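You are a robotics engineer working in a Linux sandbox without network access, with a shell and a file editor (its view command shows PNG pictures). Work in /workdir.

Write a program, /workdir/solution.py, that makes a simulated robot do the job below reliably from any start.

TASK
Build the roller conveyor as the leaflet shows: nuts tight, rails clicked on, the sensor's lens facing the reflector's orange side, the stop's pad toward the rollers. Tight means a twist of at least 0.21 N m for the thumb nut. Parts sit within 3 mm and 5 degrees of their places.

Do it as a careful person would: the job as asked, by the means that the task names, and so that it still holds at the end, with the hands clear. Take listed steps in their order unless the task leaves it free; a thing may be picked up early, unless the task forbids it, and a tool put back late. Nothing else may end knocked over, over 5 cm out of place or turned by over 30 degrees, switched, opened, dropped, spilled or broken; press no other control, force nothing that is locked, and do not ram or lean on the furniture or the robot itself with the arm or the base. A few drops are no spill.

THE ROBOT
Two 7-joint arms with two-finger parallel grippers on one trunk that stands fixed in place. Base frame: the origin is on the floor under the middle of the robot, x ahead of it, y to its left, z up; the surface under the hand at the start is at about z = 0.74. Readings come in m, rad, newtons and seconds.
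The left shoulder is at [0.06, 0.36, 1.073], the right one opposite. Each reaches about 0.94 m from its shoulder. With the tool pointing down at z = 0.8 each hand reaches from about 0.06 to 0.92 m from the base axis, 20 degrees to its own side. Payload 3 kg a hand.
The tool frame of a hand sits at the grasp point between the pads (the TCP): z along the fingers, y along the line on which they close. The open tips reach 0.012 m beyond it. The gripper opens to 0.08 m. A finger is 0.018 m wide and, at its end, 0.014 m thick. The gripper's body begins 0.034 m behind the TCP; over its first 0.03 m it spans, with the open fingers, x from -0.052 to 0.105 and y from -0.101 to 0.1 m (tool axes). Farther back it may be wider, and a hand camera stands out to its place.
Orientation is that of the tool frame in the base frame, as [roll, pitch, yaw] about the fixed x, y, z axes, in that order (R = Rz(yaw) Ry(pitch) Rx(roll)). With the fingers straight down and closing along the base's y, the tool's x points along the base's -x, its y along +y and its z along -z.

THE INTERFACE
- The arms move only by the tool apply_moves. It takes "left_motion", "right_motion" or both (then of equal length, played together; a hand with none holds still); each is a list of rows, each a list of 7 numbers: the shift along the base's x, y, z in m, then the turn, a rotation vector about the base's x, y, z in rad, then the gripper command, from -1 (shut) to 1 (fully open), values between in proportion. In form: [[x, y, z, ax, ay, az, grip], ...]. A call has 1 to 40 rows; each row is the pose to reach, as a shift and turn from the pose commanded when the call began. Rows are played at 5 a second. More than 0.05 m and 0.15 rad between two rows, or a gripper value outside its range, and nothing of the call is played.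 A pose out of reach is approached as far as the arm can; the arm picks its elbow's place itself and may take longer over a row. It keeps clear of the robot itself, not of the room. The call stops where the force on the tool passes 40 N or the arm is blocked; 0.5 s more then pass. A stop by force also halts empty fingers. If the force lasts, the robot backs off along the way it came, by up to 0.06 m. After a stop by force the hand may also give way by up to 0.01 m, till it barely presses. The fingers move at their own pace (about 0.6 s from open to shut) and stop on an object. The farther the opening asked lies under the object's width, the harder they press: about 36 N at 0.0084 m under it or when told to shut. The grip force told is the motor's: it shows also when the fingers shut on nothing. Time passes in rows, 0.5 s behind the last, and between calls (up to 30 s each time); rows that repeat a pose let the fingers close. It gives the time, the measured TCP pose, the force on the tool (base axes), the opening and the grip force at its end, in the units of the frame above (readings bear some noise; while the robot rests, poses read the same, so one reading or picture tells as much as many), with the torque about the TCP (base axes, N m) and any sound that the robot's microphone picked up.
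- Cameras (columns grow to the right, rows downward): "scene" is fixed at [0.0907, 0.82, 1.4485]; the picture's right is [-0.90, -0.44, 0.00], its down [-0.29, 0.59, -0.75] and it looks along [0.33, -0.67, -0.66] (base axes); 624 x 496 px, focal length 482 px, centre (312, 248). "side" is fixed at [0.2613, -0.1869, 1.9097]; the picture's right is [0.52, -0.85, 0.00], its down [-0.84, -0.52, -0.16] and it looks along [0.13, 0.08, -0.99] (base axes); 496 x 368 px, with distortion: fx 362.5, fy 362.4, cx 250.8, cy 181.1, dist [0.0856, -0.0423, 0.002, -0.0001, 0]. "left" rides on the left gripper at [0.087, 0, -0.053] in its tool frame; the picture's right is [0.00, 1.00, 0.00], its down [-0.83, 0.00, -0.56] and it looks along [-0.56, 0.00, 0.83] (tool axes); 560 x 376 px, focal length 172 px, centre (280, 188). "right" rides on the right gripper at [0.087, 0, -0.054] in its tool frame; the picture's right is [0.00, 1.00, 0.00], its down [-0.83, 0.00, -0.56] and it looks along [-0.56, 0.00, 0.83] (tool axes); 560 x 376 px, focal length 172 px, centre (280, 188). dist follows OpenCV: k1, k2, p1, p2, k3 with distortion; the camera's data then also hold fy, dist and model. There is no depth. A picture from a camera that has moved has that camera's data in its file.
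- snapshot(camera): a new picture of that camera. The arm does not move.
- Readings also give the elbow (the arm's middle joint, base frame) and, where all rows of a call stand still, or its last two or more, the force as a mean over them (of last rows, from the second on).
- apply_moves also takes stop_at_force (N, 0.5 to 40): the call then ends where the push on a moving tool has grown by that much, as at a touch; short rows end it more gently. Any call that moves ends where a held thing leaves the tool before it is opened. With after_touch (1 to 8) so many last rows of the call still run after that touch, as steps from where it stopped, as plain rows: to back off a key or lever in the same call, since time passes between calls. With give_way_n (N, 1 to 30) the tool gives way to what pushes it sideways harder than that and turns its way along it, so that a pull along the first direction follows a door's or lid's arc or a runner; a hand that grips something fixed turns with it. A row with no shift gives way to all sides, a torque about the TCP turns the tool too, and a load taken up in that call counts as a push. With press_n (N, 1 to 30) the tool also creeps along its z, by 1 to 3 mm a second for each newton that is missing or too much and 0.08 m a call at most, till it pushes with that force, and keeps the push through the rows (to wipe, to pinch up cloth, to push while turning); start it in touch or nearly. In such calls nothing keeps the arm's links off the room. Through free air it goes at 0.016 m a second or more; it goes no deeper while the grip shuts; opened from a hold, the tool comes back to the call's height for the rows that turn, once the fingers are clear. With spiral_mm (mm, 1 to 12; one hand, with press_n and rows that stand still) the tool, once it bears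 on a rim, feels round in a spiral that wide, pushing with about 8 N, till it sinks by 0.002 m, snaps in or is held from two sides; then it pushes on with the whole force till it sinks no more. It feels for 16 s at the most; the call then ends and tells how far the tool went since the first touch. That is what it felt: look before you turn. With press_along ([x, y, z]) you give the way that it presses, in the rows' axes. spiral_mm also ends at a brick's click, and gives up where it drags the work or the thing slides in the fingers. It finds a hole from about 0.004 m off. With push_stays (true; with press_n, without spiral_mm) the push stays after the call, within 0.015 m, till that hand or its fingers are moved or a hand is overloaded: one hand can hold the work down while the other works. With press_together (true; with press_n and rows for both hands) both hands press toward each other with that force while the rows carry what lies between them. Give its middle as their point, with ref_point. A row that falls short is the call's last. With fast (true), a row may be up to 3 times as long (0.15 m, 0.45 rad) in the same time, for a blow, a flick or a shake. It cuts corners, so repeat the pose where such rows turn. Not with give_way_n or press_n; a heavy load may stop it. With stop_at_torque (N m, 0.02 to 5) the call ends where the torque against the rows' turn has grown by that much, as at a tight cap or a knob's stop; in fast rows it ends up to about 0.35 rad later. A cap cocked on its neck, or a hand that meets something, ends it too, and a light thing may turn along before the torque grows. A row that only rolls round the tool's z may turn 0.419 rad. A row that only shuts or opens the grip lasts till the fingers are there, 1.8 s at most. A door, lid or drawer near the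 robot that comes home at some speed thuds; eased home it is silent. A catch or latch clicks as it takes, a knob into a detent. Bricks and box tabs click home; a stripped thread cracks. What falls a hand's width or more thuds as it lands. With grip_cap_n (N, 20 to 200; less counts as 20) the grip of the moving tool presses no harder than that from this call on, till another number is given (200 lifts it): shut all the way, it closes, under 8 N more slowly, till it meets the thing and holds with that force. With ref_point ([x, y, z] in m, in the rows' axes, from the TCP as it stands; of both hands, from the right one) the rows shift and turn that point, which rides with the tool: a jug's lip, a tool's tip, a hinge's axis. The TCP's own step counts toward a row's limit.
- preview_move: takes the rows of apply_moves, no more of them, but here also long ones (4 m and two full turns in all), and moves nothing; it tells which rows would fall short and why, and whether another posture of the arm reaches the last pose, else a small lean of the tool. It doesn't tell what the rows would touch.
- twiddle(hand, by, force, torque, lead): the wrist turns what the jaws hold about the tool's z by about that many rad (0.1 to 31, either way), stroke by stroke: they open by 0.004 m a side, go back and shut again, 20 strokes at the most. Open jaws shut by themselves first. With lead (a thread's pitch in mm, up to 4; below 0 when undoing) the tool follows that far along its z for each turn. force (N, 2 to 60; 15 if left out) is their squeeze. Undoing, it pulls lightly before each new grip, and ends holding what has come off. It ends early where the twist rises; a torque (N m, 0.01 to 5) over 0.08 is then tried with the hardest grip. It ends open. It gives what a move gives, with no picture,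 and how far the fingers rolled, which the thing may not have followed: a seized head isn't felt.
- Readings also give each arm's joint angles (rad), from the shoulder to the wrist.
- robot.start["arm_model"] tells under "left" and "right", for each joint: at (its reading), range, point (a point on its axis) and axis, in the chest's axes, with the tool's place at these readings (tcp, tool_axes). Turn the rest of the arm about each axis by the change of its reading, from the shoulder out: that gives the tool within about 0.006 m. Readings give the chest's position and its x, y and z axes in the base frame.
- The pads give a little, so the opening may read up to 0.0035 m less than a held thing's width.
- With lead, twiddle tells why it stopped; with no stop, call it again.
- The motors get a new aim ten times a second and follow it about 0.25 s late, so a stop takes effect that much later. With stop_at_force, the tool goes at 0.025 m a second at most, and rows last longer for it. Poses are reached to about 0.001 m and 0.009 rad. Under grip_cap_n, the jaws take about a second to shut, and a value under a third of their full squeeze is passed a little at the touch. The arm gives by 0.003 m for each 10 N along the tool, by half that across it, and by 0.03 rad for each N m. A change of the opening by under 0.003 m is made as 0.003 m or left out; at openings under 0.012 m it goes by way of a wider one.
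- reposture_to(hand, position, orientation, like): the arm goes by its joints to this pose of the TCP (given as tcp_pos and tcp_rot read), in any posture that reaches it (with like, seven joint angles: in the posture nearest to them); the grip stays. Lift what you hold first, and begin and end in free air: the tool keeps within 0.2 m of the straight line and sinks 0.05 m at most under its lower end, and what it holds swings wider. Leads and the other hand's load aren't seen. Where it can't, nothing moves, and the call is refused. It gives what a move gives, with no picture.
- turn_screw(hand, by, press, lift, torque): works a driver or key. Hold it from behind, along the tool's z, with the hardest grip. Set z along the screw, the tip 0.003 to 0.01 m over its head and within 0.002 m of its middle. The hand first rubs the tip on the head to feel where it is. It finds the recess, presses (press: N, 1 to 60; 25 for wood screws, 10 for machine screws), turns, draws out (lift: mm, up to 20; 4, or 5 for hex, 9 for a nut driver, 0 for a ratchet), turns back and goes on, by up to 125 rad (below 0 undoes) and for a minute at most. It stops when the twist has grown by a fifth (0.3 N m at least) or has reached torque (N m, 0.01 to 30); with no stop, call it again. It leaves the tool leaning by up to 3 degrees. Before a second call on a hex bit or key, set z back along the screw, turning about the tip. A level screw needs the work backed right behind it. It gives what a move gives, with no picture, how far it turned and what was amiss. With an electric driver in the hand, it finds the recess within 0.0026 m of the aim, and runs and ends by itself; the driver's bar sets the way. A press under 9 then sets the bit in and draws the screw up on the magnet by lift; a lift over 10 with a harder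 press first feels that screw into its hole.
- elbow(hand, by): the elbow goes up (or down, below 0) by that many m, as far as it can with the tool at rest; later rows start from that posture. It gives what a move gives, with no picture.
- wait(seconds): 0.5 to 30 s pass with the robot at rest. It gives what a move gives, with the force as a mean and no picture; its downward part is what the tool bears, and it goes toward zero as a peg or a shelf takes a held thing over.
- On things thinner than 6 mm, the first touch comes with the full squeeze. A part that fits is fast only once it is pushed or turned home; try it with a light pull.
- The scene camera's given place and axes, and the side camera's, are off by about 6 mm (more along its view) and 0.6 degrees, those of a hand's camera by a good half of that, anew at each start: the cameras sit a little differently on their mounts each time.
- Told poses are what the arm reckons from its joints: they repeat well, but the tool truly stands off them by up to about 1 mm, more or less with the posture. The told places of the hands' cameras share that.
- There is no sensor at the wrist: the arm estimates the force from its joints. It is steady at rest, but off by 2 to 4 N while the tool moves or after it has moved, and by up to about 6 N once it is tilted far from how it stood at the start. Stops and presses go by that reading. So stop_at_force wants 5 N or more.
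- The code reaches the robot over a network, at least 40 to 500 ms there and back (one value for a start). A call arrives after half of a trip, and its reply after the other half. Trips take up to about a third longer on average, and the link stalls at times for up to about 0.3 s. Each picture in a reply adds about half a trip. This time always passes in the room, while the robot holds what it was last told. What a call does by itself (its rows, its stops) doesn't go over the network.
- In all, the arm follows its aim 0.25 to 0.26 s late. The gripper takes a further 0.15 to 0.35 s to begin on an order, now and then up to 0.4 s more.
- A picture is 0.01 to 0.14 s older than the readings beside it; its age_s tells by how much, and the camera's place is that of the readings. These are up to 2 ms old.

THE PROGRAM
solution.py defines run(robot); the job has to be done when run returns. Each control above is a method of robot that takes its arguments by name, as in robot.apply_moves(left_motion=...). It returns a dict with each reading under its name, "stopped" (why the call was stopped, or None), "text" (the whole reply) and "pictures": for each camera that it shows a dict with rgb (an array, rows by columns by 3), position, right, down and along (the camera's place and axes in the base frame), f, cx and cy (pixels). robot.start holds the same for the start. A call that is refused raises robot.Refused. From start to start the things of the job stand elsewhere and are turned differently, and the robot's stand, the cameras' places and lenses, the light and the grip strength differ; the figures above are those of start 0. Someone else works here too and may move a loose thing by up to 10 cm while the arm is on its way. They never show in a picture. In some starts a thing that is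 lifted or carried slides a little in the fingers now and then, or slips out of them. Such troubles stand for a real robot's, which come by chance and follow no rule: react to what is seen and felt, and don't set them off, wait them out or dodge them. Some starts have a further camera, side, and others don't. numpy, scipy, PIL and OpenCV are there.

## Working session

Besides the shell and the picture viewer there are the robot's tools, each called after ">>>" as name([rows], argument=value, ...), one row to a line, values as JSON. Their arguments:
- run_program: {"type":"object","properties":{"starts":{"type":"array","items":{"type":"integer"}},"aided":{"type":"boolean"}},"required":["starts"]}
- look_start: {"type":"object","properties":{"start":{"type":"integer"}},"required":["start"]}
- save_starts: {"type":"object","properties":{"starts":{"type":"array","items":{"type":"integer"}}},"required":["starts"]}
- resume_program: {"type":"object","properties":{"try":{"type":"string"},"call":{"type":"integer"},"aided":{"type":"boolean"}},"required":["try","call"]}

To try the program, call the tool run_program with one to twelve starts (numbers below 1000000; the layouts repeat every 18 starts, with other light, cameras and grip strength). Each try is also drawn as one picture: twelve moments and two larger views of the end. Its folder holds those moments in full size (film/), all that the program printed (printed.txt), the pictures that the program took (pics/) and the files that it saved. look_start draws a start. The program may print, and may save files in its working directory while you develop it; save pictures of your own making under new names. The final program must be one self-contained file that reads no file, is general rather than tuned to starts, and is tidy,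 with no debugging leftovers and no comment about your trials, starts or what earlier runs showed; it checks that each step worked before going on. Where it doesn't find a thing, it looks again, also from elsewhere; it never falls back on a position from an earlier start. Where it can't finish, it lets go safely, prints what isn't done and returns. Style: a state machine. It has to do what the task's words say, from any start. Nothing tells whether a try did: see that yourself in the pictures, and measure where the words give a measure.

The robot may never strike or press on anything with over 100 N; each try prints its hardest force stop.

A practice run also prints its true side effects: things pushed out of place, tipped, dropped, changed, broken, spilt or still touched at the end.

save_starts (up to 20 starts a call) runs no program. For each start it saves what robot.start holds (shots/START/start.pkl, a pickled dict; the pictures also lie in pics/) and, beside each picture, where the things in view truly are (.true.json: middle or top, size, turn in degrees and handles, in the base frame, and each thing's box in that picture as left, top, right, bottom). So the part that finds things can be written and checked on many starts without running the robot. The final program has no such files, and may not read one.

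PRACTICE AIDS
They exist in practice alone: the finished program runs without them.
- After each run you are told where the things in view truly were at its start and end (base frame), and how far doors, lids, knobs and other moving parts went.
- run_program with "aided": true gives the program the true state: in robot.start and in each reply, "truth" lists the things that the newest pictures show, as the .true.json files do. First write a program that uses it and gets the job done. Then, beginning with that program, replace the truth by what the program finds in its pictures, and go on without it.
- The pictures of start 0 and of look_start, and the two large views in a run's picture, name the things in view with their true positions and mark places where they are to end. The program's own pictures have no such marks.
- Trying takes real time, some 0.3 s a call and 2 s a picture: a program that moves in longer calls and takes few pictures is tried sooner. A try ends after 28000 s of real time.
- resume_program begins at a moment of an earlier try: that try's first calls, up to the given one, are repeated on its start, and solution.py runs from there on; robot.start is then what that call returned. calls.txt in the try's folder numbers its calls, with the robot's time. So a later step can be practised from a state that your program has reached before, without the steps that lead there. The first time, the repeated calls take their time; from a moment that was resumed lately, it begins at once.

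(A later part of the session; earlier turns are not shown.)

```bash
cd /workdir; md5sum solution.py dev/final_B.py; wc -l src/*.py; awk 'length>120 {print FILENAME": "FNR}' src/*.py; diff -ru /tmp/src_B src
```

```text
1dec499dcb794dd8afd9d88e078c83c0  solution.py
1dec499dcb794dd8afd9d88e078c83c0  dev/final_B.py
   127 src/10_base.py
   174 src/20_shapes.py
   126 src/30_kit.py
   124 src/40_view.py
   122 src/45_plate.py
   205 src/50_fit.py
   240 src/55_find.py
   250 src/60_world.py
   248 src/70_arm.py
   457 src/80_plan.py
   428 src/90_machine.py
  2501 total
src/40_view.py: 106
diff -ru /tmp/src_B/40_view.py src/40_view.py
--- /tmp/src_B/40_view.py	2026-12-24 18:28:29.280250966 +0000
+++ src/40_view.py	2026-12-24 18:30:33.223314037 +0000
@@ -98,6 +98,14 @@
         image = cv2.GaussianBlur(cv2.transform(self.rgb / self.white, mix), (0, 0), 0.6)
         return [cv2.Sobel(image, cv2.CV_32F, 1 - k, k) / 8 for k in (0, 1)]
 
+    @functools.cached_property
+    def grain(self):
+        """For each pixel of bare metal, a vector: how streaked it is there, and twice the streaks' direction."""
+        right, down = (slope[..., 0] for slope in self.slopes)
+        grain = cv2.GaussianBlur(np.dstack([down ** 2 - right ** 2, -2 * right * down]), (0, 0), 3)
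+        energy, metal = (cv2.GaussianBlur(layer, (0, 0), 3) for layer in (right ** 2 + down ** 2, self.colours["gleam"]))
+        return grain * (np.sqrt(metal) / (energy + 0.001))[..., None]
+
     def sharpness(self, pixels, across):
         """How clearly the picture changes at these pixels in the given direction alone."""
         right, down = (sample(slope, pixels) for slope in self.slopes)
diff -ru /tmp/src_B/55_find.py src/55_find.py
--- /tmp/src_B/55_find.py	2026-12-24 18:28:29.280198706 +0000
+++ src/55_find.py	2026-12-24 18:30:33.223720647 +0000
@@ -142,6 +142,30 @@
     return strongest(found, len(heights) * (24 if kind == "steel roller" else 5))
 
 
+def roller_likeness(kind, view, axes):
+    """How much the view looks like such a roller along each row of points."""
+    pixels = view.project(axes)
+    if kind == "steel roller":
+        x, y = unit(pixels[:, -1] - pixels[:, 0]).T
+        likeness = (sample(view.grain, pixels) * np.c_[x * x - y * y, 2 * x * y][:, None]).sum(2)
+    else:
+        likeness = sample(cv2.blur(view.colours["black"], (9, 9)), pixels)
+    return np.maximum(np.where(sample(view.open, pixels) > 0.9, likeness, 0.25).mean(1), 0.05)
+
+
+def propped_guesses(kind, views, area):
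+    """Poses of a roller that has one end on the plate and leans on the conveyor."""
+    found = []
+    for slope in np.arange(19, 85, 8) * DEG:
+        middles = level_grid(area[0], area[1] + 1, 4 + 53 * np.sin(slope), 4.5).reshape(-1, 1, 3)
+        for yaw in np.arange(0, 2 * np.pi, 0.17 / np.cos(slope)):
+            way = turn(yaw * EZ) @ turn(-slope * EY)
+            axes = middles + np.linspace(-30, 30, 5)[:, None] * way[:3, 0]
+            agreed = np.prod([roller_likeness(kind, view, axes) for view in views], 0)
+            found.append((agreed.max(), shift(*middles[agreed.argmax(), 0]) @ way))
+    return strongest(found, len(found))
+
+
 def post_guesses(kind, views, area, taken):
     """Poses that put the post's head where its colour shows in all views at once."""
     head = SOLIDS[kind][0]
diff -ru /tmp/src_B/60_world.py src/60_world.py
--- /tmp/src_B/60_world.py	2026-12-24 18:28:29.280082156 +0000
+++ src/60_world.py	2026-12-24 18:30:33.224791868 +0000
@@ -6,6 +6,7 @@
 LEEWAY = {"frame": (5, 5, 2.5, 2, 1, 3), "rail": (6, 3, 4, 1, 1.5, 1.5), "nut": (4, 4, 4, 18, 18, 0.01)} | {
     kind: (9, 4, 1, 0.01, 2, 6) for kind in ROLLERS} | {kind: (5, 5, 5, 12, 12, 16) for kind in POSTS}
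 STANDING_LEEWAY = {"nut": (4, 4, 4, 2, 2, 0.01)} | {kind: (5, 5, 5, 0.5, 0.5, 20) for kind in POSTS}
+PROPPED_LEEWAY = (7, 4, 4, 0.01, 6, 6)
 GRASP_LEEWAY, SLIDE_LEEWAY = (0.8, 0.5, 0.6, 0.3, 0.8, 0.3), (4, 0.3, 5, 0.1, 6, 0.1)
 LOW_HEIGHTS, ALL_HEIGHTS = (-1, 9), (-1, 9, 33, 56)
 PLAUSIBLE, CONVINCING, CLEAR = 0.19, 0.27, 0.35
@@ -39,6 +40,10 @@
         return self.kind not in ROLLERS and tilt_of(self.pose) > 25 * DEG
 
     @property
+    def propped(self):
+        return self.kind in ROLLERS and abs(self.pose[2, 0]) > np.sin(15 * DEG)
+
+    @property
     def body(self):
         """The main solid, without what may be stuck into other things."""
         return SOLIDS[self.kind][0].boxes.moved(self.pose)
@@ -65,7 +70,8 @@
 def match(kind, pose, views, others, doubt):
     """The merit and pose of the best match near a guess; doubt scales how far off the guess may be."""
     standing = kind in STANDING_LEEWAY and abs(pose[2, 2]) > 0.985
-    leeway = np.multiply((STANDING_LEEWAY if standing else LEEWAY)[kind], doubt)
+    leeway = PROPPED_LEEWAY if Part(kind, pose).propped else (STANDING_LEEWAY if standing else LEEWAY)[kind]
+    leeway = np.multiply(leeway, doubt)
     reaches = {"frame": (2, 1)}.get(kind, np.geomspace(7 * doubt, 1.2, 3))
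     if kind in LYING:
         pose, leeway, reaches = hunt(SOLIDS[kind], pose, views, others, leeway), leeway / 2, (1,)
@@ -106,6 +112,8 @@
 
 def settled(kind, pose, ground):
     """The ways in which a lying part comes to rest near this pose: on its body alone, or on its pins too."""
+    if tilt_of(pose) > 30 * DEG or Part(kind, pose).propped:
+        return [pose]
     found, level = [], flat(*place_of(pose), heading_of(pose))
     half, radius, slopes = SOLIDS[kind][0].boxes.spans[:, 0].max(), -HULLS[kind].lowest(), np.linspace(-0.4, 0.4, 161)
     for length in {half, HULLS[kind].corners()[..., 0].max()}:
@@ -191,10 +199,13 @@
     def candidates(self, kind, views, area, heights):
         others, ground = self.known(), self.ground()
         poses, found = guesses(kind, views, area, others, heights), []
+        if kind in ROLLERS and self.missing(kind) and self.jobs[0].part:
+            built = np.clip(area, (-115, -175), (115, 175))
+            propped = propped_guesses(kind, nearest_views(views, np.r_[built.mean(0), 0], 4), built)
+            poses += itertools.islice((pose for pose in propped if rests(kind, pose, ground, 8)), 10)
         for doubts in ((1.0, 0.4) if kind in ROLLERS else (1.0,), (1.0,), (0.4,)):
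             if kind in LYING:
-                poses = [lying for pose in poses
-                         for lying in (settled(kind, pose, ground) if tilt_of(pose) < 30 * DEG else [pose])]
+                poses = [lying for pose in poses for lying in settled(kind, pose, ground)]
             found += [examine(kind, pose, views, others, doubt)
                       for pose in poses if rests(kind, pose, ground, 16) for doubt in doubts]
             poses = strongest([pair for pair in found if rests(kind, pair[1], ground, 6)], 3 + 4 * self.missing(kind))
```

```bash
cd /workdir; cat dev/gym.py; cat /tmp/g3.py; cat dev/build.py; cat dev/t54.py
```

```text
# ---- gym: drops parts on purpose to exercise the recovery
_G={'dropped':collections.Counter(),'now':False,'rng':np.random.default_rng()}
_PL=[(500,-30),(600,-30),(600,20),(700,70),(650,-30),(650,70),(550,120),(500,120),(600,170),(600,120),(550,170),(700,-30),(600,70),(500,20),(650,-30),(650,120),(550,120),(500,70)]
@_wrap(Builder,'take_stock')
def _(o,self):
    r=o(self);s=int(np.argmin(norm(np.array(_PL)-self.arms[0].bench[:2,3])))
    kinds,_G['drop']=GYM.get(s,GYM[None])
    self.world.jobs=[j for j in self.world.jobs if j.kind in kinds];_log('GYM',s,kinds)
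    return r
@_wrap(Builder,'screw')
def _(o,self): self.job.fast=True;return self.choose
@_wrap(Builder,'carry')
def _(o,self):
    j=self.step.job
    if j and j.kind in _G['drop'] and _G['dropped'][j]<1:
        _G['dropped'][j]+=1;self.use(self.step.arm);_G['now']=True
    return o(self)
@_wrap(Arm,'follow')
def _(o,self,poses):
    if not _G['now']: return o(self,poses)
    _G['now']=False;k=int(_G['rng'].integers(len(poses)//3,len(poses)-2))
    self.play(poses[:k+3],[0]*k+[min(80,self.width+22)]*3);self.opening=0;self.grip(0)
    raise StepFailed('GYM drop')
@_wrap(Builder,'choose')
def _(o,self):
    w=self.world
    for j in list(w.jobs):
        if j.failures>=(MOST_FAILURES-1 if not w.missing(j.kind) else 5):
            _log('PRINT GYM SKIP',j.name);w.jobs.remove(j);STOCK[j.kind]-=w.missing(j.kind);w.daring=0
    return o(self)
GYM={None:(tuple(STOCK),('rail','nut',*POSTS)),0:(tuple(STOCK),('rail','reflector')),2:(tuple(STOCK),('frame','rail',*POSTS)),4:(tuple(STOCK),('frame','rail',*POSTS))}

# ---- gym: drops parts on purpose to exercise the recovery
_G={'dropped':collections.Counter(),'now':False,'rng':np.random.default_rng()}
_PL=[(500,-30),(600,-30),(600,20),(700,70),(650,-30),(650,70),(550,120),(500,120),(600,170),(600,120),(550,170),(700,-30),(600,70),(500,20),(650,-30),(650,120),(550,120),(500,70)]
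@_wrap(Builder,'take_stock')
def _(o,self):
    r=o(self);s=int(np.argmin(norm(np.array(_PL)-self.arms[0].bench[:2,3])))
    kinds,_G['drop']=GYM.get(s,GYM[None])
    self.world.jobs=[j for j in self.world.jobs if j.kind in kinds];_log('GYM',s,kinds)
    return r
@_wrap(Builder,'screw')
def _(o,self): self.job.fast=True;return self.choose
@_wrap(Builder,'carry')
def _(o,self):
    j=self.step.job
    if j and j.kind in _G['drop'] and _G['dropped'][j]<1:
        _G['dropped'][j]+=1;self.use(self.step.arm);_G['now']=True
    return o(self)
@_wrap(Arm,'follow')
def _(o,self,poses):
    if not _G['now']: return o(self,poses)
    _G['now']=False;k=int(_G['rng'].integers(len(poses)//3,len(poses)-2))
    self.play(poses[:k+3],[0]*k+[min(80,self.width+22)]*3);self.opening=0;self.grip(0)
    raise StepFailed('GYM drop')
@_wrap(Builder,'choose')
def _(o,self):
    w=self.world
    for j in list(w.jobs):
        if j.failures>=(MOST_FAILURES-1 if not w.missing(j.kind) else 5):
            _log('PRINT GYM SKIP',j.name);w.jobs.remove(j);STOCK[j.kind]-=w.missing(j.kind);w.daring=0
    return o(self)
import sys,glob,pickle,argparse
p=argparse.ArgumentParser();p.add_argument('--final',action='store_true');p.add_argument('--steps',type=int,default=999);p.add_argument('--limit',type=int,default=5400);p.add_argument('--resume',nargs='*',default=[]);p.add_argument('--extra')
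a=p.parse_args()
s=''.join(open(f).read() for f in sorted(glob.glob('/workdir/src/*.py')))
if not a.final:
    R=[pickle.load(open(f'/workdir/runs/{r.split(":")[0]}/rec.pkl','rb'))['snaps'][int(r.split(':')[1])] for r in a.resume]
    s+=f'\nRESUME={R!r}\nSTEPS={a.steps}\nLIMIT={a.limit}\n'+open('/workdir/dev/patch.py').read()+(open(a.extra).read() if a.extra else '')
compile(s,'solution.py','exec');open('/workdir/solution.py','w').write(s);print(len(s.split('\n')),'lines')
from t9 import *
D='/workdir/runs/036_start117/pics/';num=lambda f:int(os.path.basename(f).split('_')[0])
if not os.path.exists('/tmp/c117.pkl'):
    cal={}
    for h in HANDS:
        fs=[f for f in sorted(glob.glob(D+f'*_{h}.png')) if num(f)>4][:12]
        bench=shift(600,120,752.7);cal[h]=calibration([mkview(f,9,bench,np.eye(4)) for f in fs],bench)
    pickle.dump(cal,open('/tmp/c117.pkl','wb'))
cal=pickle.load(open('/tmp/c117.pkl','rb'))
def V(n):
    f=[f for f in glob.glob(D+f'{n:03d}_*.png')][0];return mkview(f,9,*cal['left' if 'left' in f else 'right'])
N=[num(f) for f in sorted(glob.glob(D+'*.png')) if num(f)>258];print(N[:40])
for ns in ((260,262,264),(267,269,271),N[6:13],(327,329,331)):
    w=World();w.leaflet=loadworld(9).leaflet
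    for j in w.jobs[:5]: w.add(Part(j.kind,j.seat));j.fast=True
    vs=list(map(V,ns));t=time.time()
    c=w.candidates('rubber roller',vs,TABLE_TOP,ALL_HEIGHTS);print(ns,'%.1fs'%(time.time()-t))
    for m,p in c[:3]: print('   %.2f'%m,p[:3,3],p[:3,0],'body %.1f'%Part('rubber roller',p).body.clearance(w.known()))
    if c: w.add(Part('rubber roller',c[0][1],c[0][0]))
    c2=w.candidates('steel roller',vs,((-110,-170),(110,170)),ALL_HEIGHTS)
    for m,p in c2[:2]: print('   steel %.2f'%m,p[:3,3],p[:3,0])
    if c:
        P=Planner(w,mkarms(9))
        for _ in range(4):
          try: st=P.next_step(w.jobs[5]);print(type(st).__name__,st.arm.hand,bool(st.job),tooltxt(st.pick),'->',tooltxt(st.put),st.cost);break
          except StepFailed as e: print(e)
```

```bash
cd /workdir; cat src/10_base.py src/20_shapes.py src/30_kit.py
```

```text
"""Builds the roller conveyor of the leaflet: frames, nuts, rollers, rails, reflector, sensor and stop.

Both hand cameras are calibrated on the base plate's hole grid, and the parts are found by fitting their shapes to
the pictures. A planner picks the arm and the grasp for each step and sets aside what is in the way. The state
machine (Builder, at the end of the file) does one step at a time, checks it, and looks again after any mishap.

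Lengths are in mm and forces in N. Poses are given in the bench frame: its origin is the middle of the plate's top,
x points away from the robot and z up.
"""
import collections
import contextlib
import functools
import itertools
import math

import cv2
import numpy as np
from scipy import ndimage
from scipy.optimize import least_squares
from scipy.spatial import cKDTree
from scipy.spatial.transform import Rotation
from scipy.stats import theilslopes

DEG = np.pi / 180
EX, EY, EZ = np.eye(3)
HANDS = ("left", "right")


class StepFailed(Exception):
    """A step did not work out; the state machine looks again and retries."""


# ---------------------------------------------------------------- poses (4 x 4)

def shift(x=0.0, y=0.0, z=0.0):
    pose = np.eye(4)
    pose[:3, 3] = x, y, z
    return pose


def turn(vector):
    pose = np.eye(4)
    pose[:3, :3] = cv2.Rodrigues(np.array(vector, float))[0]
    return pose


def flat(x, y, z, yaw=0.0):
    return shift(x, y, z) @ turn(yaw * EZ)


def inv(pose):
    back = np.eye(4)
    back[:3, :3] = pose[:3, :3].T
    back[:3, 3] = -pose[:3, :3].T @ pose[:3, 3]
    return back


def apply(pose, points):
    return np.asarray(points, float) @ pose[:3, :3].T + pose[:3, 3]


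def place_of(pose):
    return pose[:3, 3].copy()


def turn_of(pose):
    return Rotation.from_matrix(pose[:3, :3]).as_rotvec()


def yaw_of(pose):
    """The part of a pose's turn that is about the vertical."""
    return np.arctan2(pose[1, 0] - pose[0, 1], pose[0, 0] + pose[1, 1])


def heading_of(pose):
    """The direction of a pose's x axis, seen from above."""
    return np.arctan2(pose[1, 0], pose[0, 0])


def tilt_of(pose):
    return np.arccos(np.clip(pose[2, 2], -1, 1))


def nudged(pose, step):
    """The pose shifted by step[:3] and turned by step[3:] about its own origin, in base axes."""
    out = turn(step[3:6]) @ pose
    out[:3, 3] = pose[:3, 3] + step[:3]
    return out


def gap_between(start, goal):
    """The step that nudges start onto goal."""
    return np.r_[goal[:3, 3] - start[:3, 3], turn_of(goal @ inv(start))]


def raised(pose, by):
    return shift(z=by) @ pose


def swivelled(pose, angle):
    return nudged(pose, np.r_[0, 0, 0, 0, 0, angle])


def wrap(angle, period=2 * np.pi):
    return (angle + period / 2) % period - period / 2


def norm(vectors):
    return np.sqrt(np.square(vectors).sum(-1))


def unit(vectors):
    return vectors / (norm(vectors)[..., None] + 1e-12)


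def level_grid(low, high, z, step):
    """Points that cover a level rectangle, as rows (x) by columns (y)."""
    x, y = np.meshgrid(np.arange(low[0], high[0], step), np.arange(low[1], high[1], step), indexing="ij")
    return np.stack([x, y, np.full(x.shape, float(z))], -1)


DOWN = turn(np.pi * EY)


def tool_pose(place, yaw=0.0, pitch=0.0, roll=0.0):
    """Fingers down; at yaw 0 the camera is on the robot's side; pitch swings the fingers toward it."""
    return flat(*place, yaw) @ turn(pitch * EY) @ turn(roll * EX) @ DOWN


# ---------------------------------------------------------------- solids

CLOSE_UP = 140.0


class Boxes:
    """A set of oriented boxes: the form in which things hide and hinder each other."""

    def __init__(self, middles, axes, halves):
        self.middles, self.axes, self.halves = middles, axes, halves

    @staticmethod
    def join(sets):
        sets = list(sets) + [Boxes(np.zeros((0, 3)), np.zeros((0, 3, 3)), np.zeros((0, 3)))]
        return Boxes(*(np.concatenate(column) for column in zip(*((s.middles, s.axes, s.halves) for s in sets))))

    def __getitem__(self, which):
        return Boxes(self.middles[which], self.axes[which], self.halves[which])

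    def moved(self, pose):
        return Boxes(apply(pose, self.middles), pose[:3, :3] @ self.axes, self.halves)

    def grown(self, by):
        return Boxes(self.middles, self.axes, self.halves + by)

    def corners(self):
        signs = np.array(list(itertools.product((-1, 1), repeat=3)))
        return self.middles[:, None] + (signs * self.halves[:, None]) @ self.axes.transpose(0, 2, 1)

    def spans(self):
        return (np.abs(self.axes) @ self.halves[..., None])[..., 0]

    def lowest(self):
        return (self.middles - self.spans)[:, 2].min()

    def highest(self):
        return (self.middles + self.spans)[:, 2].max()

    def clearance(self, other, most=15.0):
        """The least distance to the other set (separating axes); negative where they overlap."""
        apart = np.abs(self.middles[:, None] - other.middles) - self.spans[:, None] - other.spans
        mine, theirs = np.nonzero(apart.max(2) < most)
        if not len(mine):
            return most
        a, b = self[mine], other[theirs]
        rows_a, rows_b = a.axes.transpose(0, 2, 1), b.axes.transpose(0, 2, 1)
        crossed = np.cross(rows_a[:, :, None], rows_b[:, None]).reshape(-1, 9, 3)
        crossed = np.where(norm(crossed)[..., None] > 1e-3, unit(crossed), EZ)
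        ways = np.concatenate([rows_a, rows_b, crossed], 1)
        gaps = np.abs(ways @ (a.middles - b.middles)[..., None])
        gaps -= np.abs(ways @ a.axes) @ a.halves[..., None] + np.abs(ways @ b.axes) @ b.halves[..., None]
        return min(most, gaps.max(1).min())

    def hold(self, points, margin=0.0):
        """Which of the points lie inside a box."""
        return (abs((points - self.middles[:, None]) @ self.axes) < self.halves[:, None] + margin).all(2).any(0)

    def entries(self, eye, rays):
        """For each box and ray: after how many lengths the ray enters the box, or infinity."""
        start = (eye - self.middles)[:, None] @ self.axes
        pace = 1 / (rays @ self.axes + 1e-9)
        middle, half = -start * pace, self.halves[:, None] * np.abs(pace)
        enter, leave = (middle - half).max(2), (middle + half).min(2)
        return np.where((enter < leave) & (leave > 0), enter, np.inf)

    def tops(self, points):
        """The height of the first box that lies straight below each point."""
        start, pace = (points - self.middles[:, None]) @ self.axes, 1 / (1e-9 - self.axes[:, 2:])
        middle, half = -start * pace, self.halves[:, None] * np.abs(pace)
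        enter, leave = (middle - half).max(2), (middle + half).min(2)
        return points[:, 2] - np.where((enter < leave) & (enter > 0), enter, 999).min(0)

    def hide(self, points, eye):
        """Which of the points lie behind or inside a box, seen from the eye."""
        low, high = np.r_[points, [eye]].min(0), np.r_[points, [eye]].max(0)
        near = self[((self.middles + self.spans > low) & (self.middles - self.spans < high)).all(1)]
        return (near.entries(eye, points - eye) < 1).any(0)


class Block:
    """A box of one colour, given by its ranges along x, y and z (one number: that far both ways)."""

    def __init__(self, x, y, z, colour="metal"):
        ranges = np.array([(-r, r) if np.isscalar(r) else sorted(r) for r in (x, y, z)], float)
        middle, half = ranges.mean(1), np.diff(ranges)[:, 0] / 2
        self.colour, self.flank = colour, 0.0
        self.boxes = Boxes(middle[None], np.eye(3)[None], half[None])

    def rims(self):
        middle, half, axes = self.boxes.middles[0], self.boxes.halves[0], np.eye(3)
        rows = []
        for k, s, t in itertools.product(range(3), (-1, 1), (-1, 1)):
            one, two = s * axes[k - 1], t * axes[k - 2]
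            for along in spread(half[k]):
                rows.append([middle + (one + two) * half + along * axes[k], axes[k], one, two])
        return np.array(rows).reshape(-1, 4, 3)

    def edges(self, eye):
        """Points on the edges, each with its direction and the normals of the two faces that meet there."""
        return self.rims


class Sieve(Block):
    """A metal block with a grid of holes, given by their places along x and along y."""

    def __init__(self, x, y, z, holes):
        super().__init__(x, y, z)
        corners = self.boxes.corners()[0]
        self.face = level_grid(corners[0] - 6, corners[-1] + 6, corners[-1, 2], 1.0)
        self.holes = np.array([(*place, corners[-1, 2]) for place in itertools.product(*holes)])


class Drum:
    """A cylinder of one colour round the z axis of the given pose."""

    def __init__(self, radius, z, colour="metal", pose=np.eye(4)):
        self.radius, self.colour, self.flank = radius, colour, 0.2 * radius * (colour in ("metal", "gleam"))
        low, high = (-z, z) if np.isscalar(z) else sorted(z)
        self.pose, self.half = pose @ shift(z=(low + high) / 2), (high - low) / 2
        slab = Block(radius, 0.3 * radius, self.half).boxes
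        self.boxes = Boxes.join(slab.moved(self.pose @ turn(k * np.pi / 4 * EZ)) for k in range(4))
        angles = np.linspace(0, 2 * np.pi, 2 * int(4 + 2 * radius), endpoint=False)
        self.rims = np.array([[radius * out + self.half * end, np.cross(EZ, out), out, end]
                              for end in (EZ, -EZ) for out in np.c_[np.cos(angles), np.sin(angles), 0 * angles]])

    def edges(self, eye):
        toward = apply(inv(self.pose), eye) * (1, 1, 0)
        rows = [self.rims[::1 if norm(eye) < CLOSE_UP else 2]]
        if norm(toward) > self.radius:
            grazing = np.arccos(self.radius / norm(toward))
            for sign in (-1, 1):
                angles = np.arctan2(toward[1], toward[0]) + sign * grazing + np.array([0, -0.1, 0.1])
                out, one, two = np.c_[np.cos(angles), np.sin(angles), 0 * angles]
                side = np.tile([self.radius * out, EZ, one, two], (len(spread(self.half)), 1, 1))
                side[:, 0, 2] = spread(self.half)
                rows.append(side)
        rows = np.concatenate(rows) @ self.pose[:3, :3].T
        rows[:, 0] += self.pose[:3, 3]
        return rows


def spread(half):
    """Evenly spaced places along an edge; long edges are sampled more thinly."""
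    count = int(round((2 * half) ** 0.7 / 1.6))
    return ((np.arange(count) + 0.5) * 2 / max(count, 1) - 1) * half


def boxes_of(solids):
    return Boxes.join(solid.boxes for solid in solids)


NOTHING = Boxes.join([])


# ---------------------------------------------------------------- the gripper, in its tool frame

TIP = 12.0
FULL_OPENING = 80.0
CAMERA_PLACE = np.array([87.0, 0.0, -53.5])
HAND = boxes_of([
    Block(24, 101, (-100, -34)), Block(32, 45, (-110, -42)), Block((-53, -28), 18, (-83, -42)),
    Block((72, 110), 16, (-85, -46)), Block((25, 80), 8, (-100, -66)), Block(46, 46, (-290, -105))])


@functools.cache
def fingers(opening):
    half = opening / 2
    steps = ((9, 0, 15, (-1, TIP)), (9.5, 0, 18, (-7, -1)), (10.5, 5, 22, (-14, -7)), (10.5, 5, 26.5, (-34, -14)))
    return boxes_of(Block(x, (s * (half + inner), s * (half + outer)), z)
                    for s in (-1, 1) for x, inner, outer, z in steps)


# ---------------------------------------------------------------- the kit

PITCH = 12.7
PLATE_HOLES = np.array([18, 31])
SURFACE = 740.0
TABLE = -12.7
TABLE_TOP = ((-255, -610), (430, 620))
TABLE_TO_GREY = np.exp([0, 0.22, 0.48])
WALL_X, WALL_HEIGHT, FLANGE = 45.0, 52.0, 3.2
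STUD_X, STUD_HEIGHT, PIN_Y = 88.9, 15.0, 114.3
SLOTS = (np.arange(8) - 3.5) * 35.0
AXLE_HEIGHT, RAIL_HEIGHT = 35.0, 54.5
NUT_CAUGHT, NUT_TIGHT = 18.4, 12.3
SOCKET_HEIGHT = 15.0
PLATE_SOCKETS = ((-60, 172), (60, 172), (0, -172))
HOLDER_SOCKETS = ((-175, -130), (-175, -70), (-175, -10))
SHELF = TABLE + 6.0
LEAFLET_LEAN = 30 * DEG
CLUTTER_HEIGHT = 65.0
ALONG_X = turn(np.pi / 2 * EY)
LENS = shift(z=68) @ ALONG_X


def around(middle, half):
    return middle - half, middle + half


def row(count, middle=0.0):
    return middle + (np.arange(count) - (count - 1) / 2) * PITCH


def slotted_wall(x, y, levels, slots):
    """levels: the heights of the wall's foot, of its slots' bottoms and of its top."""
    teeth = np.r_[x[0], np.c_[slots - 3.5, slots + 3.5].ravel(), x[1]].reshape(-1, 2)
    return [Block(x, around(y, 2), levels[:2])] + [Block(tooth, around(y, 2), levels[1:]) for tooth in teeth]


def roller_solids(colour):
    return [Drum(10, 37.4, colour, ALONG_X)] + [Drum(radius, (s * 37.4, s * end), "metal", ALONG_X)
                                                 for s in (-1, 1) for radius, end in ((4.8, 41.3), (2.5, 53))]


SOLIDS = {
    "frame": [Sieve(146.05, (-57, -2), (0, FLANGE), (row(23), row(4, -28.85))),
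              *slotted_wall((-146.05, 146.05), 0, (0, 32, WALL_HEIGHT), SLOTS)],
    "nut": [Drum(13.6, (-2.3, 9), "black"), Drum(8.6, (-9, -2.3), "black"), Drum(2.8, 9.2)],
    "rubber roller": roller_solids("black"),
    "steel roller": roller_solids("gleam"),
    "rail": [Block(149.5, 6, 9.5, "blue")],
    "reflector": [Block(6.7, 16.7, (51, 83.1), "white"), Block(6, 6, (0, 51)),
                  Block((6.7, 6.9), 15, (51.7, 81.7), "orange")],
    "sensor": [Block(12.7, 11.7, (51, 83.1), "yellow"), Block(6, 6, (0, 51)),
               Drum(9, (12.7, 17.8), "dark", LENS), Drum(7, (17.8, 18.3), "red", LENS)],
    "stop": [Block(7.7, 26.5, (41, 69.3), "red"), Block(6, 6, (0, 41)), Block((7.7, 13.5), 22.5, (46.7, 65.3), "dark")],
}
HULLS = {kind: boxes_of(solids) for kind, solids in SOLIDS.items()}
POSTS = ("reflector", "sensor", "stop")
ROLLERS = ("rubber roller", "steel roller")
LYING = ("rail", "nut", *ROLLERS)
QUARTER_TURNS = [turn(k * np.pi / 2 * EX) for k in range(4)]
POST_ATTITUDES = [np.eye(4), turn(np.pi * EX)] + [ALONG_X @ turn(k * np.pi / 2 * EZ) for k in range(4)]
POST_LEANS = [shift(z=67) @ turn(15 * DEG * axis) @ shift(z=-67) for axis in (EX, -EX, EY, -EY)]
# A roller hangs in its slots, or one of its collars is caught on a slot's mouth.
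PERCHES = [shift(3 * end, 0, 9.3 * abs(end)) @ turn(-13 * DEG * end * EY) for end in (0, -1, 1)]
TUMBLES = {"nut": [turn(2 * np.pi * k / count * EZ) @ turn(tilt * DEG * EY)
                   for tilt, count in ((0, 1), (15, 1), (50, 7), (90, 9), (135, 6), (180, 1)) for k in range(count)],
           "rail": QUARTER_TURNS} | dict.fromkeys(POSTS, POST_LEANS)
RAIL_MARKS = SOLIDS["rail"] + [Block(149, 6.3, around(-2.5, 0.5)), Block(146, 3, (-9.9, -9.5))]
SHADED_REFLECTOR = [Block(6.7, 16.7, (51, 83.1))] + SOLIDS["reflector"][1:]
PLATE = Sieve(*PLATE_HOLES * PITCH / 2, (TABLE, 0), map(row, PLATE_HOLES))
FIXTURES = boxes_of(
    [PLATE]
    + [Drum(3.7, (0, 11), pose=shift(x, y)) for x in (-STUD_X, STUD_X) for y in (-PIN_Y, PIN_Y)]
    + [Drum(2.5, (0, STUD_HEIGHT), pose=shift(x)) for x in (-STUD_X, STUD_X)]
    + [Block(around(x, 9.5), around(y, 9.5), (0, SOCKET_HEIGHT), "black") for x, y in PLATE_SOCKETS]
    + [Block(around(-175, 20), (-160, 20), (TABLE, SHELF))]
    + [Block(around(x, 9.5), around(y, 9.5), (SHELF, SHELF + SOCKET_HEIGHT)) for x, y in HOLDER_SOCKETS]
    + [Block((-205, 125), around(-288, 52), (TABLE, SHELF))]
    + [block for y in around(-288, 45)
       for block in slotted_wall((-190, 110), y, SHELF + np.array([0, 11, 19]), np.arange(-180, 101, 40))])
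TABLE_SLAB = Block(*zip(*TABLE_TOP), (TABLE - 30, TABLE)).boxes
CONVEYOR = Block(104, 152, (0, 64)).boxes
CHANNEL = Block(WALL_X - 8, 140, (0, WALL_HEIGHT)).boxes


# ---------------------------------------------------------------- the leaflet's steps

class Job:
    """One part to be fitted. It is let go `drop` above its seat; nuts and rails are then made fast."""

    def __init__(self, name, kind, seat, drop=0.0):
        self.name, self.kind, self.seat, self.drop = name, kind, seat, drop
        self.part, self.fast, self.failures = None, False, 0

    def takes(self, part):
        """Whether the part sits in this job's place."""
        if part.kind != self.kind:
            return False
        off, axes = place_of(part.pose) - place_of(self.seat), np.diag(part.pose.T @ self.seat)[:3]
        if self.kind == "nut":
            return norm(off[:2]) < 3 and off[2] < self.drop + 2.5 and axes[2] > np.cos(8 * DEG)
        if self.kind in ROLLERS:
            # A roller cannot lie this near its seat without hanging in both slots.
            return (abs(off) < (8, 7, 4)).all() and abs(axes[0]) > np.cos(8 * DEG)
        return norm(off) < 3 and (abs(axes[0]) if self.kind == "rail" else axes.min()) > np.cos(5 * DEG)

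    @property
    def done(self):
        return self.part is not None and (self.fast or self.kind not in ("nut", "rail"))


def leaflet_jobs():
    sides = (("far", 1), ("near", -1))
    rubber_slots = (1, 3)
    jobs = [Job(f"{name} frame", "frame", flat(side * WALL_X, 0, 0, side * np.pi / 2)) for name, side in sides]
    jobs += [Job(f"{name} nut", "nut", shift(side * STUD_X, 0, NUT_TIGHT), NUT_CAUGHT - NUT_TIGHT)
             for name, side in sides]
    jobs += [Job(f"{kind} in slot {slot + 1}", kind, shift(0, SLOTS[slot], AXLE_HEIGHT), 14.5)
             for kind in ROLLERS for slot in reversed(range(len(SLOTS)))
             if (slot in rubber_slots) == (kind == "rubber roller")]
    jobs += [Job(f"{name} rail", "rail", flat(side * WALL_X, 0, RAIL_HEIGHT, np.pi / 2)) for name, side in sides]
    near, far, end = PLATE_SOCKETS
    return jobs + [Job("reflector", "reflector", flat(*far, 0, np.pi)), Job("sensor", "sensor", flat(*near, 0, 0)),
                   Job("stop", "stop", flat(*end, 0, np.pi / 2))]
```

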